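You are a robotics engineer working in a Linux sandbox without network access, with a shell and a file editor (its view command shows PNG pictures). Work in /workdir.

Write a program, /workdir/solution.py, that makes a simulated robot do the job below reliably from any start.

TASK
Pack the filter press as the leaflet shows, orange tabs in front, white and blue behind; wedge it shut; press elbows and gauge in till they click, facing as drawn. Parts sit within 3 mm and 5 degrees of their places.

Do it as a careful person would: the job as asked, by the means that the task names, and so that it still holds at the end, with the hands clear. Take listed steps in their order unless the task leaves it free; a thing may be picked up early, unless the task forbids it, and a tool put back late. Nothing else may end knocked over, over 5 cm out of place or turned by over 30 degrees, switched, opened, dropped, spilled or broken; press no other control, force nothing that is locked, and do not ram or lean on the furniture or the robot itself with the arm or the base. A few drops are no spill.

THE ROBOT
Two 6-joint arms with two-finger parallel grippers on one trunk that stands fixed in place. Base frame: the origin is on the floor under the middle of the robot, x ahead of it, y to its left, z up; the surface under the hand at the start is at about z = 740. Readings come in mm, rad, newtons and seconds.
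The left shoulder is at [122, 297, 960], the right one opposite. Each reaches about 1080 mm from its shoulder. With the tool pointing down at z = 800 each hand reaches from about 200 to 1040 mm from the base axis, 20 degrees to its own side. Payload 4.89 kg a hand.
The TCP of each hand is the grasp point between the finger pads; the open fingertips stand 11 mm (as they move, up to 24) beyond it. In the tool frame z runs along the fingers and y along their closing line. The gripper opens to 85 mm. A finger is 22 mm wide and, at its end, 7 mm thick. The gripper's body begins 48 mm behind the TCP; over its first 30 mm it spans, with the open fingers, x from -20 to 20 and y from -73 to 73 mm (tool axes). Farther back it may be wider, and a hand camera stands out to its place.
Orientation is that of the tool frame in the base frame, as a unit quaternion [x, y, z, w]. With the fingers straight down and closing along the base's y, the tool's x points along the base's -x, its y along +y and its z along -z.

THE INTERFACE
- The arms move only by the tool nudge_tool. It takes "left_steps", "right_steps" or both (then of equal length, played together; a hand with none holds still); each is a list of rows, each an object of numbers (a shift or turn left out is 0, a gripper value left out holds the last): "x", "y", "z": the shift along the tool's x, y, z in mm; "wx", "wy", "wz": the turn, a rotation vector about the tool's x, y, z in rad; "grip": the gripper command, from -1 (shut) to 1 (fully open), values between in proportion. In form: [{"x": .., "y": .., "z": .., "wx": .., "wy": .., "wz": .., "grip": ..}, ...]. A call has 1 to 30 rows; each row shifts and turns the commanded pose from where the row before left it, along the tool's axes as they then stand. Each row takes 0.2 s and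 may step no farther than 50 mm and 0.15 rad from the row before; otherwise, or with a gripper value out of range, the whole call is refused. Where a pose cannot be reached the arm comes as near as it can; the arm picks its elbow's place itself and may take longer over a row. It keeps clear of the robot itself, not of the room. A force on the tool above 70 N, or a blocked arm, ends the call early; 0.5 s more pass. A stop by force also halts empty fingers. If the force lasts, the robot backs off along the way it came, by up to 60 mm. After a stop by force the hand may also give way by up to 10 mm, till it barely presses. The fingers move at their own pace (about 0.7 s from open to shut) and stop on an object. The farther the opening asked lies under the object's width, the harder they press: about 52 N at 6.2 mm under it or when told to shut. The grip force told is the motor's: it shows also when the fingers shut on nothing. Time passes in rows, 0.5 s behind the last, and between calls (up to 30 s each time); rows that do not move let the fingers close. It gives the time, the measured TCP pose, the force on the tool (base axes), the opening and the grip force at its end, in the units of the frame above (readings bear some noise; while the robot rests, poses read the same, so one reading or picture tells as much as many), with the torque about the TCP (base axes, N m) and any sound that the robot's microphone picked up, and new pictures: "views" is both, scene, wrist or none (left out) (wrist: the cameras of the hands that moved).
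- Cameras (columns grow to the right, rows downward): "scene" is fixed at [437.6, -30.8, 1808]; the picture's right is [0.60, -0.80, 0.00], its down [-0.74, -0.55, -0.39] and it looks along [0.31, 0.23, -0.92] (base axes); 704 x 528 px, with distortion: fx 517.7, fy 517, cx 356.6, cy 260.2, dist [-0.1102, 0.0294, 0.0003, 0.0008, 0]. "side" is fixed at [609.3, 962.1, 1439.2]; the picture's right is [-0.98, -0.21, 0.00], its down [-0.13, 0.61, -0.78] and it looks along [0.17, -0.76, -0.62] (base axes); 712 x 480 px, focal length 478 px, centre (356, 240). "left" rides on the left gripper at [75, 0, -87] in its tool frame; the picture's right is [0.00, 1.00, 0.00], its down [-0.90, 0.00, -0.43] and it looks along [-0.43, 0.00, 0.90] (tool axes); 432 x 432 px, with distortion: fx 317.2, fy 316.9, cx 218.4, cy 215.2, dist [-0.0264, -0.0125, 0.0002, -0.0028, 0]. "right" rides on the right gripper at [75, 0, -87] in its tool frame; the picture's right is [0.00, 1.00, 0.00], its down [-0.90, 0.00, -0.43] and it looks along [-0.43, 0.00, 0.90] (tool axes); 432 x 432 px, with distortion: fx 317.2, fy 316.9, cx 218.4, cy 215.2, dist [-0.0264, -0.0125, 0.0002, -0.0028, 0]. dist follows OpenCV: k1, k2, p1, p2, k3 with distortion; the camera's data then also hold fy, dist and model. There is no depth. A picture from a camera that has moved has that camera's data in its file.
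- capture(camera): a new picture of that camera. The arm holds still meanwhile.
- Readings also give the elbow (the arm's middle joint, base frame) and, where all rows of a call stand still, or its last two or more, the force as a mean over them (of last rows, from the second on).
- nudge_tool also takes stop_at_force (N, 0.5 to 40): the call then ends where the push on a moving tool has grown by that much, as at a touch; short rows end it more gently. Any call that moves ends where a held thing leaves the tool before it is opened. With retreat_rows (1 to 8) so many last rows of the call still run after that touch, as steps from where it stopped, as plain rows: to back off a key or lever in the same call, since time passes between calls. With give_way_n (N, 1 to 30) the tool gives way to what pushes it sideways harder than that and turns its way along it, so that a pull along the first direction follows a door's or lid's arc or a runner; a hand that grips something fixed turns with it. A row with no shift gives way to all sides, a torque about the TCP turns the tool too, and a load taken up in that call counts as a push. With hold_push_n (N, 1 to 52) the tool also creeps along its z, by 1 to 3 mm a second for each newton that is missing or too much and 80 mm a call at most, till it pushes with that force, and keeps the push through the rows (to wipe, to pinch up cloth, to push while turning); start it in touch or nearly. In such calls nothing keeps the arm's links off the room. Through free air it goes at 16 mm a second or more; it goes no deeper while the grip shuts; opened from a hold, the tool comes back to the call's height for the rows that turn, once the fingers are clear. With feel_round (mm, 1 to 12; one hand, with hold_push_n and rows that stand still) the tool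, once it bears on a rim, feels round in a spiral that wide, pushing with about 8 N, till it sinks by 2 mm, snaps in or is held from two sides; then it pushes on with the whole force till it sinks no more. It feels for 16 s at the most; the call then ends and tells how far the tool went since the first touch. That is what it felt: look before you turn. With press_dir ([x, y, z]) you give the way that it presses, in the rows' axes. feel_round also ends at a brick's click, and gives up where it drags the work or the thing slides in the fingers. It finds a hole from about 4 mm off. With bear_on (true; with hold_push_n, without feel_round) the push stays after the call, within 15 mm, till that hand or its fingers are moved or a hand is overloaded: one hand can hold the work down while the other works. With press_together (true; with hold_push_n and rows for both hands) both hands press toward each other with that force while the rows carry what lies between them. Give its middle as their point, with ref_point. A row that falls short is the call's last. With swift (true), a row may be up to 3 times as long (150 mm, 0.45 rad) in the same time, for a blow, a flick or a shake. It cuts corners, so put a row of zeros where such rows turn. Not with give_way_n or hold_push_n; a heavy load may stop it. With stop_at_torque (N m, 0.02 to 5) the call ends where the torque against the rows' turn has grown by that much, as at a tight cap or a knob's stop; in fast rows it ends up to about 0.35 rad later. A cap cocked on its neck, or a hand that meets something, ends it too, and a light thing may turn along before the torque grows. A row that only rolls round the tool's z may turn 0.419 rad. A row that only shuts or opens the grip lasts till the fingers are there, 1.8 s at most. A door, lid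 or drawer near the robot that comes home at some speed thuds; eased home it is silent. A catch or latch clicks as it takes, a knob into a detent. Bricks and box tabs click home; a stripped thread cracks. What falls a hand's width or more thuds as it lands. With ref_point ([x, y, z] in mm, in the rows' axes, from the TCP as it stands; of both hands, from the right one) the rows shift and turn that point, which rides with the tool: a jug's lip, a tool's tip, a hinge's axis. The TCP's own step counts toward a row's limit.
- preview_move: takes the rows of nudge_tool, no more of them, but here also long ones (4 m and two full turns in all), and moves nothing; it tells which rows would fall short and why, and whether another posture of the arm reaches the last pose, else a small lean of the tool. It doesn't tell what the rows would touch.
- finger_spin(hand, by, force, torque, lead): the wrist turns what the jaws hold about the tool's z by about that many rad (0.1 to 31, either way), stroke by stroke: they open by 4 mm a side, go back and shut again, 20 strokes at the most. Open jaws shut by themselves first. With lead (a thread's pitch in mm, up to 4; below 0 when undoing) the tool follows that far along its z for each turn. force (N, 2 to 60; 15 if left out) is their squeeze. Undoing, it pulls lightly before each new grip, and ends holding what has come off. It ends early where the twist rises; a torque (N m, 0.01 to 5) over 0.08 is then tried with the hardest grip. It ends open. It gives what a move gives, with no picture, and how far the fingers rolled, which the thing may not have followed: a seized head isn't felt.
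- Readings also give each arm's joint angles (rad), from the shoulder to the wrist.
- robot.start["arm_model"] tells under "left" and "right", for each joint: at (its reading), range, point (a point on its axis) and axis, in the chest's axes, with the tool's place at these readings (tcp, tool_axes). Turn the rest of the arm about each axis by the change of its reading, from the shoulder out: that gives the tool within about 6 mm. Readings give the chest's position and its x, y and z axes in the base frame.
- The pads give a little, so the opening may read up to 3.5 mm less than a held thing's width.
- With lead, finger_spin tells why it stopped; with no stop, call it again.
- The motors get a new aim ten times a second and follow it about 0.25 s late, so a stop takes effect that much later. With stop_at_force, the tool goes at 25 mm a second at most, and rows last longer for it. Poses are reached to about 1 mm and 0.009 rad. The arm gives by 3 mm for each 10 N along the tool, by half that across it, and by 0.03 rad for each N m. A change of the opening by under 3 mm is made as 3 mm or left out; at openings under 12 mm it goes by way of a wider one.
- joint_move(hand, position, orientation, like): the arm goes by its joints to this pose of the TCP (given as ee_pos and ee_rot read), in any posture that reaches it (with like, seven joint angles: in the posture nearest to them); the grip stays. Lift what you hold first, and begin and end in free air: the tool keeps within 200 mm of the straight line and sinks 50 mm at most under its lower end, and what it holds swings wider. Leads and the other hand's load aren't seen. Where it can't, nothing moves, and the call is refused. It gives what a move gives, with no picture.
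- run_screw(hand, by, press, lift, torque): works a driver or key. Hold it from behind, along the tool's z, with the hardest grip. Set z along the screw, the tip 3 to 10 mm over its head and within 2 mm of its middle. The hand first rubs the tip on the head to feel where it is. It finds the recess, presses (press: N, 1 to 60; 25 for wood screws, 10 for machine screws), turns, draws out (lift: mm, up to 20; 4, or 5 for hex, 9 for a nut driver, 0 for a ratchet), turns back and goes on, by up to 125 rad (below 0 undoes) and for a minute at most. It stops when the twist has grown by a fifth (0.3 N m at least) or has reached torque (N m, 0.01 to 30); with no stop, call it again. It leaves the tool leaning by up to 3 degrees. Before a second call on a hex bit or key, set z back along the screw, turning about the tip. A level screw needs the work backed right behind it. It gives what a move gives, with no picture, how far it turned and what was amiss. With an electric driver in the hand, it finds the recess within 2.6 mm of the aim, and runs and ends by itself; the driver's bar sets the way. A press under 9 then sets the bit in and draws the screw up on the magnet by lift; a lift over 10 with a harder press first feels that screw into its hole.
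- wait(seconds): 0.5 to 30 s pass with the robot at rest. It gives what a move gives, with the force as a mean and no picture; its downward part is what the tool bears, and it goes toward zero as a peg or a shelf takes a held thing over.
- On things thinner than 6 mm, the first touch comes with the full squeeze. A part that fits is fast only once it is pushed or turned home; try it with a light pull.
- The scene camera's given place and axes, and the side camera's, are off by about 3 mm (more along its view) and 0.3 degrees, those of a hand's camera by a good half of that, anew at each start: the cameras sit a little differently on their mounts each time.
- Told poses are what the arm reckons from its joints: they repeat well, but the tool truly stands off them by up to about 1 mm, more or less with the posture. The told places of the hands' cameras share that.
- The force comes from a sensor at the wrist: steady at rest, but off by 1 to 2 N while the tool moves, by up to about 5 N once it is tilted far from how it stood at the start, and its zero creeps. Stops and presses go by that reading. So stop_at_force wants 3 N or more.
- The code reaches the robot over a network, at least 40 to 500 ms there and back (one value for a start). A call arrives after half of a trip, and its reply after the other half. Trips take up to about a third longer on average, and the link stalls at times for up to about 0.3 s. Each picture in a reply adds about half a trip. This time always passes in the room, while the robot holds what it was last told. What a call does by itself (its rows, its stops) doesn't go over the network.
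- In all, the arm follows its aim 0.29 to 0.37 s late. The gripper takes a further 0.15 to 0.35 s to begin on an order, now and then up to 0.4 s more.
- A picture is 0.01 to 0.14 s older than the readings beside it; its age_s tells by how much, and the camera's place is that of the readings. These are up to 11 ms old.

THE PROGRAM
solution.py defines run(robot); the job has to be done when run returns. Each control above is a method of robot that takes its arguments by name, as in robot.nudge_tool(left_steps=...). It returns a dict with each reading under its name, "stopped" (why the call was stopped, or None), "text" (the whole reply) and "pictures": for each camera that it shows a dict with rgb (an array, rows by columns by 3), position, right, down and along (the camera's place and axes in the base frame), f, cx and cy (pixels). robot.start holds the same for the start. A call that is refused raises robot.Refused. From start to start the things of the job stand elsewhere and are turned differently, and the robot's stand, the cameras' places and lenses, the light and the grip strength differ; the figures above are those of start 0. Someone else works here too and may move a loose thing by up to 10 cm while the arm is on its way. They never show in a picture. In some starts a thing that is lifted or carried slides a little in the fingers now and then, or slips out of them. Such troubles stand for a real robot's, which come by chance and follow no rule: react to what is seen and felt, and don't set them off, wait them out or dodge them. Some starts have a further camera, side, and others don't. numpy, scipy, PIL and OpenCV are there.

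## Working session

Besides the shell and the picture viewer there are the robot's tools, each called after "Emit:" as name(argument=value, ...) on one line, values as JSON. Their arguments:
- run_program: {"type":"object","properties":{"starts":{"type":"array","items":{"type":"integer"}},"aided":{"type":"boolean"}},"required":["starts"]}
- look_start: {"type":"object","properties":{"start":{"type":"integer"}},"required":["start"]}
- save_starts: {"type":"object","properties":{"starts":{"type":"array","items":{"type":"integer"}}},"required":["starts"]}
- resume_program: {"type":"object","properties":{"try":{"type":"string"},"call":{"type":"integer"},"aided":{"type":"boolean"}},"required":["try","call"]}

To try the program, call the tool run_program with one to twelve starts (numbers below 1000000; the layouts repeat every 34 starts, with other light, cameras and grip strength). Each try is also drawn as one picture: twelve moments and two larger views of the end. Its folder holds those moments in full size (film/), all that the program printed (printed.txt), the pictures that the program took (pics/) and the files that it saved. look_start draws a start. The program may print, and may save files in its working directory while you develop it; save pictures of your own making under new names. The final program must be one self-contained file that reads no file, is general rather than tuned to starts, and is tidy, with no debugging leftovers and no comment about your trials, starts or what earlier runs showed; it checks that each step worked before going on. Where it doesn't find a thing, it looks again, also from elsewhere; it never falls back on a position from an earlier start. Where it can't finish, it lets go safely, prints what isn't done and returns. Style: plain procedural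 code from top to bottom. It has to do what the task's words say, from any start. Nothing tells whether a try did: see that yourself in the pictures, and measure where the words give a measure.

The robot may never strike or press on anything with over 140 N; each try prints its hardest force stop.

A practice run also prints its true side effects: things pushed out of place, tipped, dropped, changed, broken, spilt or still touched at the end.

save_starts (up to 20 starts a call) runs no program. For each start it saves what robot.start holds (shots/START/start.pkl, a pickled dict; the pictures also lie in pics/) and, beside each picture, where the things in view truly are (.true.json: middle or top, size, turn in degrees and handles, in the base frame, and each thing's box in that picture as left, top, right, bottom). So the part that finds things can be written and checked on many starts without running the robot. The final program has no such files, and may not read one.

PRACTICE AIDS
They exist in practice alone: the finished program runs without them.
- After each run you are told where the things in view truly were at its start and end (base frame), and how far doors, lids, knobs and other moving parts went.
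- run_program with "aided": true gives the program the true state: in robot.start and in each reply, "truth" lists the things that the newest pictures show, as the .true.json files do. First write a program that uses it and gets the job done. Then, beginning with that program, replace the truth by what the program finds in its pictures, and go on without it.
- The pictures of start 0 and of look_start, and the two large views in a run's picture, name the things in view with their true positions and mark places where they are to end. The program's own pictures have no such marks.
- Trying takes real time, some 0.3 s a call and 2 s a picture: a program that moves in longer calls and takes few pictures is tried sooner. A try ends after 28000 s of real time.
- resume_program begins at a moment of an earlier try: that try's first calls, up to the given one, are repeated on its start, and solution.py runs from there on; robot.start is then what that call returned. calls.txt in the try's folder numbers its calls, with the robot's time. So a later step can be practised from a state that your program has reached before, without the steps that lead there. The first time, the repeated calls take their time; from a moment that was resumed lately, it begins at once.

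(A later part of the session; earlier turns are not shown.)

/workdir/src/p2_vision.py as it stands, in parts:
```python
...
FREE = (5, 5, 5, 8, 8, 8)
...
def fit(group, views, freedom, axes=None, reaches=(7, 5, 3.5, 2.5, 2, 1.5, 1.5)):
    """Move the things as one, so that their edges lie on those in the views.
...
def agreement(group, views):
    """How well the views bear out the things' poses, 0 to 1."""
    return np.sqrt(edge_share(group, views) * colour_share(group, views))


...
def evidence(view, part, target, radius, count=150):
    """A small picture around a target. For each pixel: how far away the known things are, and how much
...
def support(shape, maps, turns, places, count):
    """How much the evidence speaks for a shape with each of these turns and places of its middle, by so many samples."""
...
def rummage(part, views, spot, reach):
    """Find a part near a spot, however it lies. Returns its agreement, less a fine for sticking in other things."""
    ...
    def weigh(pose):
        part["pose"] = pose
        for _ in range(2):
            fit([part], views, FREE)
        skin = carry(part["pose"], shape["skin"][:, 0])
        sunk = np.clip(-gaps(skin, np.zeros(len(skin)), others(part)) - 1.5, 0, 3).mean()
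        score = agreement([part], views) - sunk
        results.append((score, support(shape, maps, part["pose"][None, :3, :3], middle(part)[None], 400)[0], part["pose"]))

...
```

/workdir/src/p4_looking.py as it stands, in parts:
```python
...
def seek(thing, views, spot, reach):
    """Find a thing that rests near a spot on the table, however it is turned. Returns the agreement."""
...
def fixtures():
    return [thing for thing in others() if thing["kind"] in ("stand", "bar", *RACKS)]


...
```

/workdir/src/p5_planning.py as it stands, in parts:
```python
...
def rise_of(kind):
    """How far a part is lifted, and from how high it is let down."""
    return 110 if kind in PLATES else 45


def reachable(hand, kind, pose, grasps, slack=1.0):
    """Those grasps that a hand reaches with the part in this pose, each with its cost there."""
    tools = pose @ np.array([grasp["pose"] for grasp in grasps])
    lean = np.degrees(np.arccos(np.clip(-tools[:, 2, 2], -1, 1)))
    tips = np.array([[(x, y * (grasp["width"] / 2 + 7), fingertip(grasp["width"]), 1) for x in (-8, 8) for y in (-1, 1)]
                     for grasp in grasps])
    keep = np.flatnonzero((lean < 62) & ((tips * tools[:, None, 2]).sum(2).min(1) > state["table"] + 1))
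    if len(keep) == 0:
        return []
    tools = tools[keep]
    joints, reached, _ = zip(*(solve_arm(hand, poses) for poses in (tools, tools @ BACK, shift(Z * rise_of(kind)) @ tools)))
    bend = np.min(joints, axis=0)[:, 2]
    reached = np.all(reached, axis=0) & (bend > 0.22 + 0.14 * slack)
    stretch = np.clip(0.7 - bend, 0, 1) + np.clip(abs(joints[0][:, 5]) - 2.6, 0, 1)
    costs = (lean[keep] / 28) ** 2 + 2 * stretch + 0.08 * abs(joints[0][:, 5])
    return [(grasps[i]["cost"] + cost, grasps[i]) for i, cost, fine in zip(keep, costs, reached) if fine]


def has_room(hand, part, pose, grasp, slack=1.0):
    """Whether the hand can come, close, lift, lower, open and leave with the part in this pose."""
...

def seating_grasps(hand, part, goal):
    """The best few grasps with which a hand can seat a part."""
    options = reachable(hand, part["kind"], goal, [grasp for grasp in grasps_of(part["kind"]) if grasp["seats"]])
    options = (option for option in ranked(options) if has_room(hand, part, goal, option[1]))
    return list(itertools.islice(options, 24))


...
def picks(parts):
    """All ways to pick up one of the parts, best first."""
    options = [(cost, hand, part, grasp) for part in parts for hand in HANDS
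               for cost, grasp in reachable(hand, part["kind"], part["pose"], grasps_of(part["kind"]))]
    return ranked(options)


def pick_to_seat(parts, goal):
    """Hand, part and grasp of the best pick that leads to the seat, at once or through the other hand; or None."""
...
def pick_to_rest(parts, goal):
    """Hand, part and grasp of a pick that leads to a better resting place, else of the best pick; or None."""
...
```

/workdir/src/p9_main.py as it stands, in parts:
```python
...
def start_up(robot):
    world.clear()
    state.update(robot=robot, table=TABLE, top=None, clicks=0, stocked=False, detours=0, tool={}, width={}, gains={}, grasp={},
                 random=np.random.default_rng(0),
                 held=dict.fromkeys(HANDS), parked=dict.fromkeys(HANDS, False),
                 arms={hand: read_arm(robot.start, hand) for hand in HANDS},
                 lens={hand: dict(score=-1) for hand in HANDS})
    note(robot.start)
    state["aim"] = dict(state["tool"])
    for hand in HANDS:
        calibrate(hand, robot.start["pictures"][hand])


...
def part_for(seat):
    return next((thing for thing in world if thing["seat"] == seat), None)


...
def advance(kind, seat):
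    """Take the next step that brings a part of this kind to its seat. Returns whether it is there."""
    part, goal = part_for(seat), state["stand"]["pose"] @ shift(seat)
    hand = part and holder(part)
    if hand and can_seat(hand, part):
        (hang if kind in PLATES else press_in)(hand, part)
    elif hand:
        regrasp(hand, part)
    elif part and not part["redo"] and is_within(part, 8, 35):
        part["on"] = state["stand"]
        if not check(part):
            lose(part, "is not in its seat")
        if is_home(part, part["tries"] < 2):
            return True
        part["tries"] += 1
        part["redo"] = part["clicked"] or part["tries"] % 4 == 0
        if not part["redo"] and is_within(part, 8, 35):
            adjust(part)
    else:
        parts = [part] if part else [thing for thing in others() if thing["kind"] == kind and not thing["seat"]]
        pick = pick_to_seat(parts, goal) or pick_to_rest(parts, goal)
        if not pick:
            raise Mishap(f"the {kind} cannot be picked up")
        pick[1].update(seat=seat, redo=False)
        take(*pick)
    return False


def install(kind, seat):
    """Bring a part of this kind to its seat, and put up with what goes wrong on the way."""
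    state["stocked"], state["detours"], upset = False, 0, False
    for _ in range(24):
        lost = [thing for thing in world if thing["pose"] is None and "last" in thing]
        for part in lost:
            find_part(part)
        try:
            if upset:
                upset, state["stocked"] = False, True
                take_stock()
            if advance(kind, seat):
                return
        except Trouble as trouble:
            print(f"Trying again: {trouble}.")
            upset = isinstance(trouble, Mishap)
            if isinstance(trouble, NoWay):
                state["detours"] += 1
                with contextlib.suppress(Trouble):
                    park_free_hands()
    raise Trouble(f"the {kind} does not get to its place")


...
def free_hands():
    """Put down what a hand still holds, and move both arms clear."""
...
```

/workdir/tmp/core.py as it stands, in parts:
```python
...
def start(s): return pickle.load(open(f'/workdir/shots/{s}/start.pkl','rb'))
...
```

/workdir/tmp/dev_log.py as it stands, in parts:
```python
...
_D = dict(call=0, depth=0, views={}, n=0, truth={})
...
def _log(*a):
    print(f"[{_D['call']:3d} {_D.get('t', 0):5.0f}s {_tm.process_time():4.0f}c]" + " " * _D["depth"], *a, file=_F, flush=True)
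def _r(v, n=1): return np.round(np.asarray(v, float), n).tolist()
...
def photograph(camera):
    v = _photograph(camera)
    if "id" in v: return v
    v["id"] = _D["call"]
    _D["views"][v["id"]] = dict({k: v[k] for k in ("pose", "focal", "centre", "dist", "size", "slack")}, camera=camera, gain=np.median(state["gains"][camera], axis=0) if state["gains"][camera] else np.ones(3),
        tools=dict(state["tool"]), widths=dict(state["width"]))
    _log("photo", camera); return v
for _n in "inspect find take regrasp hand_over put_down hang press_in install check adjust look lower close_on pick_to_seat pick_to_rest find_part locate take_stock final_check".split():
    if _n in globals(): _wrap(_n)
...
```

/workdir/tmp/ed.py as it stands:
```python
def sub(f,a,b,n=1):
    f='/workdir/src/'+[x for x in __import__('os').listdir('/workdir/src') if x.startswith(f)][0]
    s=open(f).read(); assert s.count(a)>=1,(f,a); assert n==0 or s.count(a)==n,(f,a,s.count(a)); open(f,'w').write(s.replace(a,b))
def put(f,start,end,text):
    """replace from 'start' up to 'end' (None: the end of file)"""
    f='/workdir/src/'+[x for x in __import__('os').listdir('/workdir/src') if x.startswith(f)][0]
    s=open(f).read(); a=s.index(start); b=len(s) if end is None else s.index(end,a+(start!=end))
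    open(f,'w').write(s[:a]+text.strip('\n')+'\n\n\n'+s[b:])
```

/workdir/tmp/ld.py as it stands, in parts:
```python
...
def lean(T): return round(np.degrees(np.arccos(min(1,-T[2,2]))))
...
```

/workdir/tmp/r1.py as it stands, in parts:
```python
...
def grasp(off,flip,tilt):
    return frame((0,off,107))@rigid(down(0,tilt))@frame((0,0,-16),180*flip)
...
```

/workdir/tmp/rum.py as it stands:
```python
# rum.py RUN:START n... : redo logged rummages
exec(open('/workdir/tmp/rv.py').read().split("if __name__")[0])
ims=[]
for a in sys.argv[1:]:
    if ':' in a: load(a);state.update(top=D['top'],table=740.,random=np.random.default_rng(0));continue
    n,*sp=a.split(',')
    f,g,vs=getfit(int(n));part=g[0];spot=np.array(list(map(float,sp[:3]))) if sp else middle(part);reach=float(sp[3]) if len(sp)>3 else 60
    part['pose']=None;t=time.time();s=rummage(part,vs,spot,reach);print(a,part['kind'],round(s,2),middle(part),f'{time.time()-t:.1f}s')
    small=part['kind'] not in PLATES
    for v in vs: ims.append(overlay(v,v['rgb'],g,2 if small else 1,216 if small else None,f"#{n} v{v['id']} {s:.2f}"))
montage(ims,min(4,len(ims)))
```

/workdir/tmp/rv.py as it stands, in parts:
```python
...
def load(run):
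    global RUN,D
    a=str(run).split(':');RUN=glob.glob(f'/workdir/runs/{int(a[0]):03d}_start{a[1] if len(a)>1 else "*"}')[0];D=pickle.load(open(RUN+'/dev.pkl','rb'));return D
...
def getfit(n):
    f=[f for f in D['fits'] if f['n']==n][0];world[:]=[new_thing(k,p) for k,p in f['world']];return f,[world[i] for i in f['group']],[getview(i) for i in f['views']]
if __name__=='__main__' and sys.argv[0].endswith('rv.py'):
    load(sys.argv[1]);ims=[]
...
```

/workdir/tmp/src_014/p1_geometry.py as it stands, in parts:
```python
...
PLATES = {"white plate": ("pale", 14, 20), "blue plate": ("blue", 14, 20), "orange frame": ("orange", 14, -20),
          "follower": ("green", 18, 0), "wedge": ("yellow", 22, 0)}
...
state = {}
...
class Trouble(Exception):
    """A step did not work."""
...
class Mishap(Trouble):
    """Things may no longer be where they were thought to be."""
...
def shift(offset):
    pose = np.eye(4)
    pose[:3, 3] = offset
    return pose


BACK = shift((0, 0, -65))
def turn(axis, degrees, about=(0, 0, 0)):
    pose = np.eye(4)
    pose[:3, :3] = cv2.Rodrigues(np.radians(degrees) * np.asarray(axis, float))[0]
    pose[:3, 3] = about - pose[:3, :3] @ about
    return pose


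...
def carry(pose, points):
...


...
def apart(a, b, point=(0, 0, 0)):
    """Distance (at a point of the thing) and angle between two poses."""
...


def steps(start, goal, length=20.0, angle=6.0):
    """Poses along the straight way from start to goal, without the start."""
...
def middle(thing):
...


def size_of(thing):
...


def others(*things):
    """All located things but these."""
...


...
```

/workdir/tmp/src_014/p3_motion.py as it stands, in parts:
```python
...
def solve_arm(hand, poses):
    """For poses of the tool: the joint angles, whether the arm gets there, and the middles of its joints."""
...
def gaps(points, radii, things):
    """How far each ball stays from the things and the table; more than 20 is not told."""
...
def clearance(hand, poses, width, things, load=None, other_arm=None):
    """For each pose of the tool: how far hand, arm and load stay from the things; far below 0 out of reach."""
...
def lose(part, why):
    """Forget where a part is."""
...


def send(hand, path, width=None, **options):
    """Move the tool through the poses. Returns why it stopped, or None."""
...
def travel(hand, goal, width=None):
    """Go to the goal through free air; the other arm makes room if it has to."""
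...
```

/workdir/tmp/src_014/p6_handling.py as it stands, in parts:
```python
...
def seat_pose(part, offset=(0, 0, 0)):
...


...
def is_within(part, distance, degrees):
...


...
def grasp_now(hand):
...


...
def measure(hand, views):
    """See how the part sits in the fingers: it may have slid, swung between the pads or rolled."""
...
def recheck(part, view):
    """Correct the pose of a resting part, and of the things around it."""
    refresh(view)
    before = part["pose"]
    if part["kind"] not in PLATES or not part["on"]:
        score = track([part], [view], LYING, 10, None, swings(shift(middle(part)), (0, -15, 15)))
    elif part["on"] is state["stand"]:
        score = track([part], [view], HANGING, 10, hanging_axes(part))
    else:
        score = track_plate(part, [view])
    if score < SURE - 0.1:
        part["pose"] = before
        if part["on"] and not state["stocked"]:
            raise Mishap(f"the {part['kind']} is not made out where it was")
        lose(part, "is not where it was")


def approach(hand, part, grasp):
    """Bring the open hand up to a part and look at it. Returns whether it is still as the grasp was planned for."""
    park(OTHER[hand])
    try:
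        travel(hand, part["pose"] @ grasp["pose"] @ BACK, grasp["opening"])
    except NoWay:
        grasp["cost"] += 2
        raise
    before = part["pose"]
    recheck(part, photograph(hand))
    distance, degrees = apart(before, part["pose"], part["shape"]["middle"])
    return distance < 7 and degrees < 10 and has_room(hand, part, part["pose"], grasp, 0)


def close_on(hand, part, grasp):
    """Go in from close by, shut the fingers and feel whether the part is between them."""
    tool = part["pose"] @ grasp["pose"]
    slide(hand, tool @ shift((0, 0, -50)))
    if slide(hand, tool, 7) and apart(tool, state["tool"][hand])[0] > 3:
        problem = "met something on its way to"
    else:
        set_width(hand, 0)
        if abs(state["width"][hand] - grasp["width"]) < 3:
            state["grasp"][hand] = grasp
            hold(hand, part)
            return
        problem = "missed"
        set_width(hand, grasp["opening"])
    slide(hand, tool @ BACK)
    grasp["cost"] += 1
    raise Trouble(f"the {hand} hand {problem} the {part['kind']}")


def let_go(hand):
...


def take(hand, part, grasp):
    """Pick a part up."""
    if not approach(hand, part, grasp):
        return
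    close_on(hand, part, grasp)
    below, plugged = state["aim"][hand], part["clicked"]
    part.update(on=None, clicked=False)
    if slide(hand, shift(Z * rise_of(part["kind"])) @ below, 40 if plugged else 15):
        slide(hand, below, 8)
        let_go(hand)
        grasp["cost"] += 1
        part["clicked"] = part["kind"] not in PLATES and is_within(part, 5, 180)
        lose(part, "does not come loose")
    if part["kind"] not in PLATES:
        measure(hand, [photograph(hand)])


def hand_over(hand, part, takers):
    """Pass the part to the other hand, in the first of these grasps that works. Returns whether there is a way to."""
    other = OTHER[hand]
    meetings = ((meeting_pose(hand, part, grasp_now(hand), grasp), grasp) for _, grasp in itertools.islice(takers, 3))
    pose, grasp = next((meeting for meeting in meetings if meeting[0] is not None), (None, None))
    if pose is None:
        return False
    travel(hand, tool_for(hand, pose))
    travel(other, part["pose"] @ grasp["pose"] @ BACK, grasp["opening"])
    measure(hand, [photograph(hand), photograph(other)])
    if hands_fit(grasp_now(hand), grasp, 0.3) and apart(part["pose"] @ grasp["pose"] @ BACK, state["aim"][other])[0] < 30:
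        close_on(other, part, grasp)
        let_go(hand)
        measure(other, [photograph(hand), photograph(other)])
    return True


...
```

```bash
cd /workdir; cat > /tmp/q.py <<'E'
exec(open('/workdir/tmp/rv.py').read().split("if __name__")[0]); load('15:17');state.update(top=D['top'],table=740.,random=np.random.default_rng(0))
true=getfit(172)[1][0]['pose']
f,g,vs=getfit(171);part=g[0];old=part['pose']
maps=[evidence(v,part,np.array([965,-500,750.]),85+70) for v in vs]
def rep(n):
    skin = carry(part["pose"], part['shape']["skin"][:, 0])
    sunk = np.clip(-gaps(skin, np.zeros(len(skin)), others(part)) - 1.5, 0, 3).mean()
    print(n,middle(part),part['pose'][2,:3],agreement([part],vs),sunk,support(part['shape'],maps,part['pose'][None,:3,:3],middle(part)[None],400))
rep('old')
part['pose']=true;rep('true');fit([part],vs,FREE);rep('true fit');fit([part],vs,FREE);rep('true fit')
seek(part,vs,np.array([957.6,-498.4,740]),24);rep('seek');fit([part],vs,FREE);rep('seek fit');fit([part],vs,FREE);rep('seek fit')
part['pose']=None;rummage(part,vs,np.array([965,-500,750.]),85);rep('new')
E
python3 /tmp/q.py
```

```text
old [ 955.17 -498.45  746.22] [ 1.   -0.02 -0.  ] 0.8140029850977711 0.3761073000848604 [0.43]
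true [ 955.37 -497.21  747.84] [ 1. -0.  0.] 0.7355179949742895 0.0 [0.4]
true fit [ 955.07 -498.36  746.62] [ 1.   -0.02 -0.  ] 0.8101802885187304 0.2585883244589865 [0.42]
true fit [ 955.12 -498.42  746.43] [ 1.   -0.02 -0.  ] 0.809603381027545 0.31321398350010077 [0.42]
seek [ 954.75 -497.89  748.94] [-1.    0.01 -0.01] 0.7880765609961129 0.0 [0.38]
seek fit [ 955.03 -498.33  746.87] [-1.    0.02 -0.  ] 0.8098518300227064 0.189261247782482 [0.39]
seek fit [ 955.1  -498.41  746.48] [-1.    0.03 -0.  ] 0.8053648070595959 0.3013452039444073 [0.39]
new [ 957.59 -498.39  754.51] [ 0.96 -0.06  0.28] 0.7299811214732922 0.21043892322049315 [0.41]
```

```bash
cd /workdir; cat > /tmp/e.py <<'E'
exec(open('/workdir/tmp/ed.py').read())
sub('p2','''        skin = carry(part["pose"], shape["skin"][:, 0])
        sunk = np.clip(-gaps(skin, np.zeros(len(skin)), others(part)) - 1.5, 0, 3).mean()
        score = agreement([part], views) - sunk
''','''        score, skin = agreement([part], views), carry(part["pose"], shape["skin"][:, 0])
        lift = Z * np.clip(state["table"] - skin[:, 2].min(), 0, 4)
        part["pose"] = shift(lift) @ part["pose"]
        score -= 2 * np.clip(-gaps(skin + lift, np.zeros(len(skin)), others(part)) - 2, 0, 3).mean()
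''')
sub('p5','''def seating_grasps(''','''def way_out(hand, part, grasp):
    """Poses of the tool that lift a part out from between other things, found by a random tree if it cannot go
    straight up; or None."""
    tool, things, random = part["pose"] @ grasp["pose"], others(part), state["random"]
    load = carry(inv(grasp["pose"]), np.vstack([part["shape"]["hull"], part["shape"]["skin"][:, 0]]))
    probes = carry(inv(grasp["pose"]), part["shape"]["middle"] + 0.4 * size_of(part) * np.vstack([np.eye(3), -np.eye(3)]))
    at_start = min(clearance(hand, [tool], grasp["width"], things, load)[0], 0)

    def marks(poses):
        return (probes @ poses[:, :3, :3].transpose(0, 2, 1) + poses[:, None, :3, 3]).reshape(len(poses), -1) / 6 ** 0.5

    def free(poses):
        wanted = np.minimum(at_start - 0.5 + 0.1 * norm(marks(poses) - marks(tool[None]), axis=1), 1)
        reached = solve_arm(hand, poses)[1]
        if reached.any():
            reached[reached] = clearance(hand, poses[reached], grasp["width"], things, load) > wanted[reached]
        return reached

    top = max(tool[2, 3] + rise_of(part["kind"]), tool[2, 3] + state["table"] + 125 - carry(tool, load)[:, 2].min())
    nodes, parents, fresh = tool[None], [None], [0]
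    for _ in range(70):
        for index in sorted(fresh, key=lambda index: -nodes[index, 2, 3])[:3]:
            path = steps(nodes[index], shift(Z * max(top - nodes[index, 2, 3], 5)) @ nodes[index], 5)
            if free(np.array(path[:3])).all() and free(np.array(path)).all():
                while index:
                    path, index = [nodes[index], *path], parents[index]
                return path
        targets = np.array([shift(sway[:3] * 40 + Z * 50) @ turn(sway[3:], 30, middle(part)) @ tool
                            for sway in random.normal(size=(60, 6)) * random.uniform(0.2, 1.3, (60, 1))])
        nearest = cdist(marks(targets), marks(nodes)).argmin(1)
        grown = np.array([steps(nodes[index], target, 4, 3)[0] for index, target in zip(nearest, targets)])
        fine = free(grown)
        fresh = range(len(nodes), len(nodes) + fine.sum())
        nodes, parents = np.concatenate([nodes, grown[fine]]), parents + list(nearest[fine])
    return None


def seating_grasps(''')
E
python3 /tmp/e.py; python3 tmp/rum.py 15:17 171,965,-500,750,85; cat > /tmp/q.py <<'E'
exec(open('/workdir/tmp/rv.py').read().split("if __name__")[0]); load('15:19');state.update(top=D['top'],table=740.,random=np.random.default_rng(0))
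f,g,vs=getfit(160);part=g[0];rummage(part,vs,middle(part),35);P=part['pose']
exec(open('/workdir/tmp/ld.py').read());load('15:19',200);state['random']=np.random.default_rng(0)
part=[t for t in world if t['kind']=='white plate' and t['on'] is None][0];part['pose']=P
t=time.time();ok=[(c,h,g) for c,h,p,g in picks([part]) if has_room(h,p,p['pose'],g)];print(len(picks([part])),len(ok),time.time()-t)
for c,h,g in ok[:200:20]:
    t=time.time();w=way_out(h,part,g);print(round(c,2),h,g['width'],g['opening'],lean(part['pose']@g['pose']),g['pose'][:3,3],w and len(w),w and apart(w[0],w[-1]),round(time.time()-t,1))
goal=seat_pose(part);t=time.time();p=pick_to_seat([part],goal);print(p and (p[0],p[2]),time.time()-t)
t=time.time();p=pick_to_rest([part],goal);print(p and (p[0],p[2]),time.time()-t)
E
python3 /tmp/q.py
```

```text
171,965,-500,750,85 follower 0.81 [ 955.24 -498.5   749.98] 4.9s
loaded 197 (34.0, 0, 0)
758 60 2.732980251312256
2.48 right 9.5 22.5 19 [  4.94 -66.44  90.25] 24 (np.float64(113.93946599394292), np.float64(8.455972688446602e-16)) 0.0
3.99 left 9.5 22.5 29 [ 15.62 -63.62  90.25] 24 (np.float64(113.93946599394292), np.float64(4.0967615509934406e-15)) 0.1
5.07 right 9.5 16.5 41 [ 16.53 -57.55  90.25] 24 (np.float64(113.93946599394303), np.float64(4.458075431747487e-15)) 0.0
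('right', {'pose': array([[  0.97,   0.  ,  -0.26,   4.94],
       [  0.26,   0.  ,   0.97, -66.44],
       [  0.  ,  -1.  ,   0.  ,  90.25],
       [  0.  ,   0.  ,   0.  ,   1.  ]]), 'width': 9.5, 'opening': 22.5, 'seats': False, 'cost': 2.0}) 0.9252922534942627
('right', {'pose': array([[  0.26,   0.  ,  -0.97,  18.44],
       [  0.97,   0.  ,   0.26, -52.94],
       [  0.  ,  -1.  ,   0.  ,  90.25],
       [  0.  ,   0.  ,   0.  ,   1.  ]]), 'width': 9.5, 'opening': 22.5, 'seats': False, 'cost': 2.0}) 3.520550489425659
```

```bash
cd /workdir; cat > /tmp/e.py <<'E'
exec(open('/workdir/tmp/ed.py').read())
sub('p5','''    top = max(tool[2, 3] + rise_of(part["kind"]), tool[2, 3] + state["table"] + 125 - carry(tool, load)[:, 2].min())
''','''    top = carry(tool, load)[:, 2].min() + rise_of(part["kind"])
''')
sub('p5','''shift(Z * max(top - nodes[index, 2, 3], 5)) @ nodes[index], 5)''','''shift(Z * max(top - carry(nodes[index], load)[:, 2].min(), 5)) @ nodes[index], 5)''')
sub('p5','''    tools = pose @ np.array([grasp["pose"] for grasp in grasps])
''','''    holds = np.array([grasp["pose"] for grasp in grasps])
    tools = pose @ holds
''')
sub('p5','''    return [(grasps[i]["cost"] + cost''','''    for who, failed in state["failures"]:
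        costs += (who == hand) * np.clip(2 - norm((holds[keep] - failed)[:, :3] * (2, 2, 2, 0.07), axis=(1, 2)), 0, 2)
    return [(grasps[i]["cost"] + cost''')
sub('p6','''    try:
        travel(hand, part["pose"] @ grasp["pose"] @ BACK, grasp["opening"])
    except NoWay:
        grasp["cost"] += 2
        raise
    before = part["pose"]
    recheck(part, photograph(hand))
''','''    before = part["pose"]
    try:
        travel(hand, before @ grasp["pose"] @ BACK, grasp["opening"])
        recheck(part, photograph(hand))
    except Trouble:
        state["failures"].append((hand, grasp["pose"]))
        raise
''')
sub('p6','''    grasp["cost"] += 1
    raise Trouble(f"the {hand} hand {problem}''','''    state["failures"].append((hand, grasp["pose"]))
    raise Trouble(f"the {hand} hand {problem}''')
put('p6','def take(','def hand_over(','''def take(hand, part, grasp):
    """Pick a part up."""
    if not approach(hand, part, grasp):
        return
    close_on(hand, part, grasp)
    below, plugged, hung = state["aim"][hand], part["clicked"], part["on"] and part["kind"] in PLATES
    path = not part["on"] and way_out(hand, part, grasp_now(hand))
    path = path or steps(below, shift(Z * rise_of(part["kind"])) @ below, 5)
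    part.update(on=None, clicked=False)
    if send(hand, path, stop_at_force=40 if plugged else 15):
        reached = np.argmin([sum(apart(pose, state["aim"][hand])) for pose in path])
        send(hand, [*path[:reached][::-1], below], stop_at_force=8)
        let_go(hand)
        state["failures"].append((hand, grasp["pose"]))
        part["clicked"] = part["kind"] not in PLATES and is_within(part, 5, 180)
        lose(part, "does not come loose")
    if not hung:
        measure(hand, [photograph(hand)])


''')
sub('p9','''    state["stocked"], state["detours"], upset = False, 0, False
''','''    state.update(stocked=False, detours=0, failures=[])
    upset = False
''')
sub('p9','''        if not pick:
            raise Mishap(f"the {kind} cannot be picked up")
''','''        if not pick and state["stocked"]:
            lose(parts[0], "cannot be picked up")
        if not pick:
            raise Mishap(f"the {kind} cannot be picked up")
''')
sub('p9','stocked=False, detours=0, tool={}','stocked=False, detours=0, failures=[], tool={}')
E
python3 /tmp/e.py
cat > tmp/dev_drop.py <<'E'


# ---- development: let parts fall on purpose, to practise the recovery
_follow, _install3, _find_part3 = follow, install, find_part
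_P, _KINDS = @P@, @KINDS@
def follow(hand, path, width=None):
    held = state["held"][hand]
    if "rng" not in _D: _D["rng"] = np.random.default_rng(int(state["robot"].start["pictures"]["scene"]["rgb"].sum()) + @SEED@)
    if held and not held[0].get("dropped") and len(path) >= 4 and any(k in held[0]["kind"] for k in _KINDS):
        held[0]["dropped"] = True
        if _D["rng"].random() < _P:
            k = int(_D["rng"].integers(1, len(path)))
            state["parked"][hand] = False
            send(hand, path[:k]); send(hand, (path + path[-1:] * 3)[k:k + 3], state["width"][hand] + 14)
            _D["drop"] = [held[0], _D["call"], ""]; _log("DROP", held[0]["kind"])
            lose(held[0], "was dropped by the test")
    return _follow(hand, path, width)
def find_part(part):
    _find_part3(part)
    if _D.get("drop"):
        _D["drop"][2] += f" z{middle(part)[2] - 740:.0f} up{_r(part['pose'][2, :3])}".replace(", ", ",")
        _D["drop"][2] += "".join("@" + t["kind"].replace(" ", "") for t in fixtures() if (abs(carry(inv(t["pose"]), middle(part)) - t["shape"]["middle"]) < (t["shape"]["high"] - t["shape"]["low"]) / 2 + 5)[:2].all())
_print = print
def print(*a, **k):
    if k or not a[0].startswith(("Trying", "Not in")): return _print(*a, **k)
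    _D["said"] = _D.get("said", []) + [a[0]]
def install(kind, seat):
    _D["drop"], _D["said"], out = None, [], "ok"
    try:
        _install3(kind, seat)
    except Trouble as e:
        out = f"FAILED ({e})"; free_hands(); part = part_for(seat)
        if part: part["seat"] = ("x",); part.pop("last", None)
    if _D["drop"] or out != "ok":
        d = _D["drop"] or [0, 0, ""]
        said = list(dict.fromkeys(s[14:].replace("the ", "").replace(kind, "it") for s in _D["said"] if "by the test" not in s))
        print(f"{kind} calls {d[1]}-{_D['call']}{d[2][:70]}: {out}", len(_D["said"]) - 1 or "", *said[:4])
def final_check(): pass
E
cat > tmp/mkdrop.sh <<'E'
#!/bin/bash
# mkdrop.sh P "KINDS" SEED
sed "s/@P@/$1/; s/@KINDS@/$2/; s/@SEED@/$3/" /workdir/tmp/dev_drop.py > /workdir/tmp/dev_drop2.py; /workdir/tmp/build.sh tmp/dev_log.py tmp/dev_drop2.py
E
chmod +x tmp/mkdrop.sh; cat tmp/build.sh; sed -i 's/"inspect find take /"way_out inspect find take /' tmp/dev_log.py; tmp/mkdrop.sh 0.5 '[""]' 0
```

```text
#!/bin/bash
# build.sh [dev files...]
cd /workdir; cat src/p[0-9]_*.py "$@" > solution.py; python3 -m pyflakes solution.py 2>/dev/null; python3 -c "compile(open('solution.py').read(),'s','exec')"; wc -l solution.py
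2189 solution.py
```

Emit:
run_program(starts=[22,23,24,25], aided=true)

```text
start 22: the program ran to its end; ended at 3201 s after 1081 calls; force stops 0; side effects: none; picture: runs/016_start22/film.png
truly, at the start (base frame, mm): filter press stand middle [753.0, 72.0, 793.0], turned -87.0 degrees; white filter plate middle [762.0, -313.0, 812.0], turned -86.0 degrees; orange cake frame middle [782.0, 344.0, 812.0], turned -94.0 degrees; blue wash plate middle [765.0, -351.0, 812.0], turned -86.0 degrees; orange cake frame middle [785.0, 382.0, 812.0], turned -94.0 degrees; white filter plate middle [760.0, -275.0, 812.0], turned 94.0 degrees; orange cake frame middle [787.0, 420.0, 812.0], turned 86.0 degrees; blue wash plate middle [757.0, -238.0, 812.0], turned -86.0 degrees; orange cake frame middle [789.0, 458.0, 812.0], turned -94.0 degrees; white filter plate middle [751.0, -162.0, 812.0], turned -86.0 degrees; orange cake frame middle [792.0, 495.0, 812.0], turned -94.0 degrees; blue wash plate middle [754.0, -200.0, 812.0], turned -86.0 degrees; press follower middle [794.0, 533.0, 812.0], turned -94.0 degrees; closing wedge middle [768.0, -389.0, 812.0], turned -86.0 degrees; red feed elbow middle [577.0, 318.0, 747.0], turned -78.0 degrees; blue filtrate elbow middle [628.0, 177.0, 747.0], turned -59.0 degrees
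truly, at the end (base frame, mm): filter press stand middle [753.0, 72.0, 793.0], turned -87.0 degrees; white filter plate middle [756.0, 38.0, 812.0], turned -87.0 degrees; orange cake frame middle [751.0, 107.0, 812.0], turned -87.0 degrees; blue wash plate middle [750.0, 121.0, 812.0], turned -87.0 degrees; orange cake frame middle [751.0, 79.0, 812.0], turned -87.0 degrees; white filter plate middle [749.0, 149.0, 812.0], turned -87.0 degrees; orange cake frame middle [749.0, 135.0, 812.0], turned -87.0 degrees; blue wash plate middle [877.0, -140.0, 812.0], turned -96.0 degrees; orange cake frame middle [753.0, 51.0, 812.0], turned -87.0 degrees; white filter plate middle [751.0, 93.0, 812.0], turned -87.0 degrees; orange cake frame middle [756.0, 24.0, 812.0], turned -87.0 degrees; blue wash plate middle [752.0, 65.0, 812.0], turned -87.0 degrees; press follower middle [758.0, -5.0, 812.0], turned -86.0 degrees; closing wedge middle [758.0, -27.0, 812.0], turned -86.0 degrees; red feed elbow middle [718.0, 217.0, 820.0], turned -85.0 degrees; blue filtrate elbow middle [770.0, 221.0, 820.0], turned -87.0 degrees
white plate calls 42-86 z105 up[-0.3,-0.6,0.7]@platerack: ok 
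blue plate calls 110-161 z16 up[-1.0,-0.0,-0.2]: ok 
orange frame calls 169-216 z90 up[0.2,0.6,-0.8]@stand: ok 
white plate calls 226-262 z141 up[-0.0,0.0,1.0]@stand: ok 
orange frame calls 270-318 z8 up[-1.0,-0.0,0.0]: ok 
blue plate calls 328-352 z72 up[-0.0,0.0,1.0]@stand: ok 
orange frame calls 361-397 z20 up[1.0,0.1,0.2]: ok 
white plate calls 405-468 z53 up[0.0,-0.9,0.3]@platerack: ok 1 left hand met something on its way to it.
blue plate calls 0-745: FAILED (the blue plate is not found) 10 plate rack is not where it was. it is not where it was. right hand met something on its way to it.
red elbow calls 826-879 z7 up[0.2,-1.0,0.0]: ok 
blue elbow calls 889-941 z7 up[0.2,-1.0,0.0]: ok 
gauge calls 951-1079 z23 up[0.7,0.7,0.0] z18 up[0.9,0.0,0.4]: ok 4 left hand met something on its way to it. right hand met something on its way to it. it is not where it was.
w1.0/0.5 o0.6/0.9 b0.3/0.5 o0.8/1.2 w0.3/0.2 o1.0/0.5 b1.0/0.2 o1.1/0.3 w1.0/0.4 o0.4/0.3 f0.7/0.7 w0.5/0.2 r0.2/0.9 b0.1/0.3 g0.3/2.4

start 23: the program ran to its end; ended at 5939 s after 1890 calls; force stops 1, the hardest at 70 N; side effects: none; picture: runs/016_start23/film.png
truly, at the start (base frame, mm): filter press stand middle [740.0, 77.0, 793.0], turned -86.0 degrees; white filter plate middle [778.0, -278.0, 812.0], turned -89.0 degrees; orange cake frame middle [801.0, 325.0, 812.0], turned -84.0 degrees; blue wash plate middle [778.0, -316.0, 812.0], turned -89.0 degrees; orange cake frame middle [798.0, 363.0, 812.0], turned -84.0 degrees; white filter plate middle [777.0, -240.0, 812.0], turned 91.0 degrees; orange cake frame middle [794.0, 401.0, 812.0], turned 96.0 degrees; blue wash plate middle [776.0, -202.0, 812.0], turned -89.0 degrees; orange cake frame middle [790.0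, 439.0, 812.0], turned -84.0 degrees; white filter plate middle [775.0, -126.0, 812.0], turned -89.0 degrees; orange cake frame middle [787.0, 476.0, 812.0], turned -84.0 degrees; blue wash plate middle [776.0, -164.0, 812.0], turned -89.0 degrees; press follower middle [783.0, 514.0, 812.0], turned -84.0 degrees; closing wedge middle [779.0, -354.0, 812.0], turned -89.0 degrees; red feed elbow middle [767.0, 597.0, 747.0], turned 86.0 degrees; blue filtrate elbow middle [626.0, 188.0, 747.0], turned -101.0 degrees
truly, at the end (base frame, mm): filter press stand middle [731.0, 141.0, 793.0], turned -85.0 degrees; white filter plate middle [735.0, 89.0, 812.0], turned -87.0 degrees; orange cake frame middle [729.0, 159.0, 812.0], turned -86.0 degrees; blue wash plate middle [738.0, 61.0, 812.0], turned -87.0 degrees; orange cake frame middle [732.0, 131.0, 812.0], turned -87.0 degrees; white filter plate middle [731.0, 145.0, 812.0], turned -87.0 degrees; orange cake frame middle [725.0, 205.0, 812.0], turned -85.0 degrees; blue wash plate middle [733.0, 117.0, 812.0], turned -87.0 degrees; orange cake frame middle [734.0, 103.0, 812.0], turned -87.0 degrees; white filter plate middle [726.0, 219.0, 812.0], turned -85.0 degrees; orange cake frame middle [736.0, 75.0, 812.0], turned -87.0 degrees; blue wash plate middle [729.0, 174.0, 812.0], turned -87.0 degrees; press follower middle [739.0, 45.0, 812.0], turned 93.0 degrees; closing wedge middle [863.0, 16.0, 751.0], turned -119.0 degrees; red feed elbow middle [735.0, 202.0, 838.0], turned -101.0 degrees; blue filtrate elbow middle [905.0, 267.0, 747.0], turned -161.0 degrees
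orange frame calls 144-189 z125 up[-1.0,0.0,0.0]@stand: ok 
orange frame calls 212-260 z105 up[-0.0,-0.7,0.7]@framerack: ok 
blue plate calls 268-318 z106 up[-0.1,-0.7,0.7]@platerack: ok 
follower calls 326-360 z166 up[-0.0,0.0,1.0]@stand: ok 
wedge calls 369-1221 z11 up[-1.0,0.0,0.1] z11 up[-1.0,-0.0,0.1] z11 up[-1.0,-0.0,0.1] z11 : FAILED (the wedge does not get to its place) 22 it cannot be picked up.
red elbow calls 1230-1538 z7 up[0.1,-1.0,-0.0]: FAILED (the red elbow does not get to its place) 15 it does not sit still in left hand. it did not go into its socket.
blue elbow calls 1547-1867 z7 up[0.1,1.0,-0.0] z7 up[0.2,1.0,0.0]: FAILED (the blue elbow does not get to its place) 7 it did not go into its socket. it is not in its seat. left hand met something on its way to it.
gauge calls 0-1890: FAILED (the gauge does not get to its place) 21 there is no free way for left hand.
w18.0/1.5 o19.3/4.8 b1.8/0.8 o2.2/0.2 w1.7/1.0 o1.2/0.1 b0.9/0.8 o0.8/0.1 w1.1/0.3 o1.0/0.7 b1.9/1.2 f1.8/0.8

start 24: the program ran to its end; ended at 10836 s after 3425 calls; force stops 0; side effects: none; picture: runs/016_start24/film.png
truly, at the start (base frame, mm): filter press stand middle [649.0, -31.0, 793.0], turned -90.0 degrees; white filter plate middle [672.0, -391.0, 812.0], turned -116.0 degrees; orange cake frame middle [743.0, 204.0, 812.0], turned -77.0 degrees; blue wash plate middle [655.0, -425.0, 812.0], turned -116.0 degrees; orange cake frame middle [734.0, 241.0, 812.0], turned -77.0 degrees; white filter plate middle [689.0, -357.0, 812.0], turned 64.0 degrees; orange cake frame middle [726.0, 278.0, 812.0], turned 103.0 degrees; blue wash plate middle [705.0, -323.0, 812.0], turned -116.0 degrees; orange cake frame middle [717.0, 315.0, 812.0], turned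 -77.0 degrees; white filter plate middle [739.0, -254.0, 812.0], turned -116.0 degrees; orange cake frame middle [708.0, 352.0, 812.0], turned -77.0 degrees; blue wash plate middle [722.0, -288.0, 812.0], turned -116.0 degrees; press follower middle [700.0, 389.0, 812.0], turned -77.0 degrees; closing wedge middle [639.0, -459.0, 812.0], turned -116.0 degrees; red feed elbow middle [484.0, 203.0, 747.0], turned 81.0 degrees; blue filtrate elbow middle [522.0, 59.0, 747.0], turned 156.0 degrees
truly, at the end (base frame, mm): filter press stand middle [649.0, -31.0, 793.0], turned -90.0 degrees; white filter plate middle [649.0, -9.0, 812.0], turned -90.0 degrees; orange cake frame middle [649.0, 33.0, 812.0], turned -90.0 degrees; blue wash plate middle [655.0, -426.0, 812.0], turned 63.0 degrees; orange cake frame middle [648.0, 5.0, 812.0], turned -90.0 degrees; white filter plate middle [689.0, -358.0, 812.0], turned -116.0 degrees; orange cake frame middle [734.0, 245.0, 812.0], turned 103.0 degrees; blue wash plate middle [672.0, -392.0, 812.0], turned -116.0 degrees; orange cake frame middle [649.0, -70.0, 768.0], turned 78.0 degrees; white filter plate middle [649.0, 47.0, 812.0], turned -90.0 degrees; orange cake frame middle [742.0, 206.0, 812.0], turned -77.0 degrees; blue wash plate middle [650.0, 19.0, 812.0], turned -90.0 degrees; press follower middle [725.0, 282.0, 812.0], turned -77.0 degrees; closing wedge middle [648.0, -131.0, 812.0], turned -90.0 degrees; red feed elbow middle [624.0, 116.0, 820.0], turned -90.0 degrees; blue filtrate elbow middle [676.0, 116.0, 820.0], turned -90.0 degrees
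white plate calls 100-135 z55 up[0.0,0.4,0.9]: ok 
orange frame calls 144-576 z47 up[0.7,-0.3,-0.7]@stand z49 up[0.7,-0.2,-0.7]@stand z49 up[0.7,-0: FAILED (the orange frame does not get to its place) 22 it cannot be picked up.
blue plate calls 0-946: FAILED (the blue plate does not get to its place) 22 it met something on its way down.
orange frame calls 0-1295: FAILED (the orange frame does not get to its place) 22 it met something on its way down.
white plate calls 0-1641: FAILED (the white plate does not get to its place) 21 it met something on its way down. it slipped out of fingers.
orange frame calls 1649-2528 z7 up[-1.0,-0.0,0.0]: FAILED (the orange frame does not get to its place) 21 it met something on its way down.
blue plate calls 2536-2876 z64 up[-0.6,0.4,0.7]@stand: FAILED (the blue plate does not get to its place) 21 it met something on its way down.
follower calls 2885-3210 z67 up[-0.1,0.8,0.6]@stand: FAILED (the follower does not get to its place) 17 it met something on its way down.
wedge calls 3218-3269 z14 up[-1.0,0.1,0.2]: ok 
w0.3/0.4 o1.3/1.0 b0.9/0.4 o0.9/0.9 w0.8/1.0 w1.0/0.6 r0.4/0.2 b0.3/0.1 g0.6/0.9

start 25: the program ran to its end; ended at 3541 s after 1075 calls; force stops 0; side effects: fp frame5 on the floor; fp frame3 is still touched; picture: runs/016_start25/film.png
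truly, at the start (base frame, mm): filter press stand middle [647.0, -23.0, 793.0], turned -89.0 degrees; white filter plate middle [701.0, -396.0, 812.0], turned -106.0 degrees; orange cake frame middle [710.0, 193.0, 812.0], turned -76.0 degrees; blue wash plate middle [690.0, -433.0, 812.0], turned -106.0 degrees; orange cake frame middle [701.0, 230.0, 812.0], turned -76.0 degrees; white filter plate middle [712.0, -360.0, 812.0], turned 74.0 degrees; orange cake frame middle [692.0, 267.0, 812.0], turned 104.0 degrees; blue wash plate middle [723.0, -323.0, 812.0], turned -106.0 degrees; orange cake frame middle [683.0, 304.0, 812.0], turned -76.0 degrees; white filter plate middle [744.0, -250.0, 812.0], turned -106.0 degrees; orange cake frame middle [674.0, 341.0, 812.0], turned -76.0 degrees; blue wash plate middle [733.0, -287.0, 812.0], turned -106.0 degrees; press follower middle [665.0, 378.0, 812.0], turned -76.0 degrees; closing wedge middle [680.0, -469.0, 812.0], turned -106.0 degrees; red feed elbow middle [530.0, 422.0, 747.0], turned 118.0 degrees; blue filtrate elbow middle [527.0, 61.0, 747.0], turned 149.0 degrees
truly, at the end (base frame, mm): filter press stand middle [647.0, -23.0, 793.0], turned -89.0 degrees; white filter plate middle [646.0, 1.0, 812.0], turned -89.0 degrees; orange cake frame middle [645.0, 41.0, 812.0], turned -88.0 degrees; blue wash plate middle [648.0, -82.0, 812.0], turned -89.0 degrees; orange cake frame middle [156.0, -70.0, 96.0], turned -36.0 degrees; white filter plate middle [647.0, -58.0, 812.0], turned -88.0 degrees; orange cake frame middle [469.0, -98.0, 7.0], turned 92.0 degrees; blue wash plate middle [647.0, -27.0, 812.0], turned -89.0 degrees; orange cake frame middle [647.0, -13.0, 812.0], turned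 -89.0 degrees; white filter plate middle [645.0, 55.0, 812.0], turned -89.0 degrees; orange cake frame middle [646.0, -42.0, 812.0], turned -89.0 degrees; blue wash plate middle [645.0, 27.0, 812.0], turned -88.0 degrees; press follower middle [649.0, -98.0, 812.0], turned -89.0 degrees; closing wedge middle [650.0, -121.0, 812.0], turned -88.0 degrees; red feed elbow middle [697.0, 294.0, 755.0], turned -45.0 degrees; blue filtrate elbow middle [669.0, 125.0, 820.0], turned -88.0 degrees
orange frame calls 53-89 z107 up[0.1,-0.7,0.7]@stand: ok 
blue plate calls 99-134 z105 up[-0.0,0.7,0.7]@stand: ok 
orange frame calls 142-251: FAILED (the orange frame is not found) 
white plate calls 259-308 z106 up[-0.1,-0.7,0.7]@platerack: ok 
orange frame calls 389-471: FAILED (the orange frame is not found) 
red elbow calls 524-976 z15 up[0.2,-1.0,0.0]@framerack z15 up[0.2,-1.0,0.0]@framerack z15 up[: FAILED (the red elbow does not get to its place) 22 it cannot be picked up.
gauge calls 1018-1074 z9 up[0.0,1.0,-0.0]: ok 
w0.4/0.2 o0.6/0.8 b0.2/0.3 w6.4/5.9* o26.7/1.2* b2.9/1.5 o1.4/1.2 w2.7/3.8 b3.2/1.1 f2.5/0.3 w1.1/0.4 b0.5/0.5 g0.3/0.2
```

```bash
cd /workdir; grep -n "plate rack is not\|install blue plate\|install white" runs/016_start22/log.txt | cut -c1-150; grep -n "install" runs/016_start23/log.txt | cut -c1-100; grep -n "70 N\|over the limit\|above" runs/016_start23/log.txt | cut -c1-250 | head
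```

```text
132:[ 33    98s   19c] install white plate [-78.0,0,0]
268:[100   293s   45c] install blue plate [-50.0,0,0]
495:[216   618s   84c] install white plate [-22.0,0,0]
713:[318   891s  119c] install blue plate [6.0,0,0]
899:[397  1155s  191c] install white plate [34.0,0,0]
1074:[482  1400s  221c] install blue plate [62.0,0,0]
1083:[486  1414s  221c]   !! the plate rack is not where it was
1725:[762  2265s  399c]   !! the plate rack is not where it was
129:[ 30    85s   17c] install white plate [-78.0,0,0]
164:[ 45   123s   19c] install orange frame [-64.0,0,0]
196:[ 60   167s   20c] install blue plate [-50.0,0,0]
231:[ 75   206s   22c] install orange frame [-36.0,0,0]
263:[ 90   246s   23c] install white plate [-22.0,0,0]
297:[105   289s   24c] install orange frame [-8.0,0,0]
330:[120   328s   25c] install blue plate [6.0,0,0]
363:[135   367s   26c] install orange frame [20.0,0,0]
477:[189   510s   45c] install white plate [34.0,0,0]
508:[203   542s   46c] install orange frame [48.0,0,0]
627:[260   691s   65c] install blue plate [62.0,0,0]
749:[318   853s   84c] install follower [78,0,0]
849:[360   971s  101c] install wedge [98.5,0,0]
2731:[1221  3913s  914c] install red elbow [-137,-26,71]
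3300:[1538  4902s 1004c] install blue elbow [-137,26,71]
4076:[1867  5879s 1166c] install gauge [-97,0,106]
3096:[1415  4468s  964c]    > left 12 {'hold_push_n': 52, 'feel_round': 4} [737.4, 199.4, 877.3] F [0.1, 0.5, 2.1] w 16.8 the left tool went since the first touch: [3.7, 2.2, -0.1] stopped in row 12 (left hand): the force on the tool passed its limit
```

```bash
cd /workdir; sed -n 1074,1175p runs/016_start22/log.txt | sed -E 's/^\[ *([0-9]+) +[0-9]+s +[0-9]+c\] */\1 /' | grep -v "photo\|track .* plate \[\|track orange" | cut -c1-200
```

```text
482 install blue plate [62.0,0,0]
482 pick_to_seat [blue plate] [757.1, 10.5, 740.1] yaw -86.6 z [0.0, -0.0, 1.0]
482 = [right,blue plate,grasp(w18 o31 c0.0)]
482 take right blue plate grasp(w18 o31 c0.0)
483 > left 22  [275.4, 677.2, 1109.8] F [0.9, -0.1, 0.1] w 30.4
484 > right 30  [760.3, -249.8, 934.0] F [0.0, 0.0, 0.2] w 30.9
485 > right 3  [776.1, -235.3, 928.5] F [-0.2, 0.2, 0.4] w 30.9
486 #256 track plate rack [v486] 0.01 moved [0.3, 0.3, 0.0] [-0.0, 0.0, 0.1] -> [759.2, -274.4, 740.1] yaw 94.3 z [0.0, 0.0, 1.0]
486 !! the plate rack is not where it was
486 take_stock
486 look pts 306.94 [stand,orange frame,orange frame]
487 > right 14  [754.9, 71.3, 1021.5] F [-0.5, -0.6, 0.4] w 85.3
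488 look pts 279.61 [frame rack,follower]
489 > left 16  [791.6, 449.0, 985.4] F [0.3, -0.1, 0.5] w 85.3
490 look pts 292.51 [plate rack,wedge,blue plate]
491 > right 24  [277.9, -680.3, 1110.0] F [0.2, 0.8, 0.9] w 85.3
492 > left 30  [715.0, -191.7, 987.0] F [1.0, -0.2, 0.8] w 85.3
493 > left 4  [713.6, -232.7, 987.2] F [1.4, 0.1, 1.2] w 85.3
494 look pts 247.93 [bar]
495 > left 19  [697.2, 349.3, 897.4] F [-0.5, 0.6, -0.1] w 85.3
496 pick_to_seat [blue plate] [755.9, 10.7, 740.0] yaw -86.6 z [0.0, -0.0, 1.0]
496 = [right,blue plate,grasp(w18 o31 c0.0)]
496 take right blue plate grasp(w18 o31 c0.0)
497 > left 16  [279.0, 680.7, 1110.2] F [0.6, 0.3, 0.1] w 85.3
498 > right 19  [775.9, -234.7, 929.8] F [-0.7, 0.2, 0.8] w 31.3
499 #267 track plate rack [v499] 0.01 moved [0.0, -0.9, -0.0] [0.0, 0.0, 0.0] -> [760.4, -274.6, 740.1] yaw 94.3 z [0.0, 0.0, 1.0]
499 !! the blue plate is not where it was
499 find_part blue plate
499 locate blue plate [756.2, -236.7, 790.0] 110
499 look pts 332.0
500 > right 5  [757.3, -229.5, 1027.2] F [-0.1, 0.4, 0.5] w 84.8
501 look pts 332.0
502 > right 15  [732.9, -353.4, 996.3] F [-1.7, 0.6, -1.0] w 84.8
503 #270 seek blue plate [v501,v503] 0.21 moved [-152.4, 158.4, -54.9] [44.3, 120.7, 73.9] -> [880.5, -172.4, 747.1] yaw 165.5 z [0.72, 0.69, -0.0]
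503 #271 rummage blue plate [v501,v503] 0.82  -> [1002.7, -141.3, 851.5] yaw -90.2 z [-1.0, 0.0, 0.02]
503 look pts 290.88 [blue plate] []
504 > right 12  [872.0, -162.1, 1040.4] F [0.0, 0.6, 1.6] w 84.8
505 look pts 290.88 [blue plate] [v505]
506 > right 10  [900.5, -291.0, 978.9] F [-1.8, 1.4, -1.8] w 84.8
507 look pts 290.88 [blue plate] [v505,v507]
508 > right 16  [818.1, -41.2, 980.3] F [2.4, 0.6, 4.1] w 84.8
509 #272 seek blue plate [v505,v507,v509] 0.23 moved [-38.3, -62.2, -1.8] [80.9, 61.8, 64.3] -> [894.4, -233.9, 747.0] yaw 12.4 z [-0.05, 1.0, -0.0]
509 #273 rummage blue plate [v505,v507,v509] 0.64 moved [1.3, -35.9, 52.2] [-97.1, -4.1, 0.0] -> [867.8, -141.4, 746.3] yaw -92.5 z [0.14, 0.01, 0.99]
509 look pts 290.88 [blue plate] []
510 > right 10  [736.6, -192.3, 940.7] F [1.2, 2.2, 2.1] w 84.8
511 look pts 290.88 [blue plate] [v511]
512 > right 11  [852.9, -291.5, 939.9] F [-2.2, 1.2, -1.5] w 84.8
513 look pts 290.88 [blue plate] [v511,v513]
514 > left 29  [825.8, -108.5, 997.4] F [1.2, -0.3, 0.4] w 85.3
515 #274 seek blue plate [v511,v513,v515] 0.22 moved [18.5, -59.1, 28.7] [-21.4, -18.7, -84.7] -> [955.8, -152.4, 747.0] yaw 95.8 z [-1.0, 0.01, 0.0]
515 #275 rummage blue plate [v511,v513,v515] 0.56 moved [-0.4, 1.4, -0.2] [0.3, 0.1, -0.1] -> [869.5, -140.9, 745.8] yaw -92.7 z [0.14, 0.0, 0.99]
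515 = True
515 take_stock
515 look pts 306.94 [stand,orange frame,orange frame]
516 > left 7  [751.1, 75.1, 1016.0] F [0.6, -0.3, 0.2] w 85.3
517 look pts 279.61 [frame rack,follower]
518 > left 30  [785.3, 385.2, 988.6] F [0.4, -0.2, 0.3] w 85.3
519 > left 8  [791.8, 447.6, 983.1] F [0.3, -0.4, 0.0] w 85.3
520 look pts 292.51 [plate rack,wedge]
521 > left 30  [718.1, -190.8, 984.6] F [1.7, 0.1, 1.1] w 85.3
522 > left 4  [712.5, -234.0, 986.3] F [1.8, 0.3, 0.6] w 85.3
523 look pts 247.93 [bar]
524 > left 19  [697.4, 348.7, 894.7] F [-0.5, 0.7, 0.0] w 85.3
```

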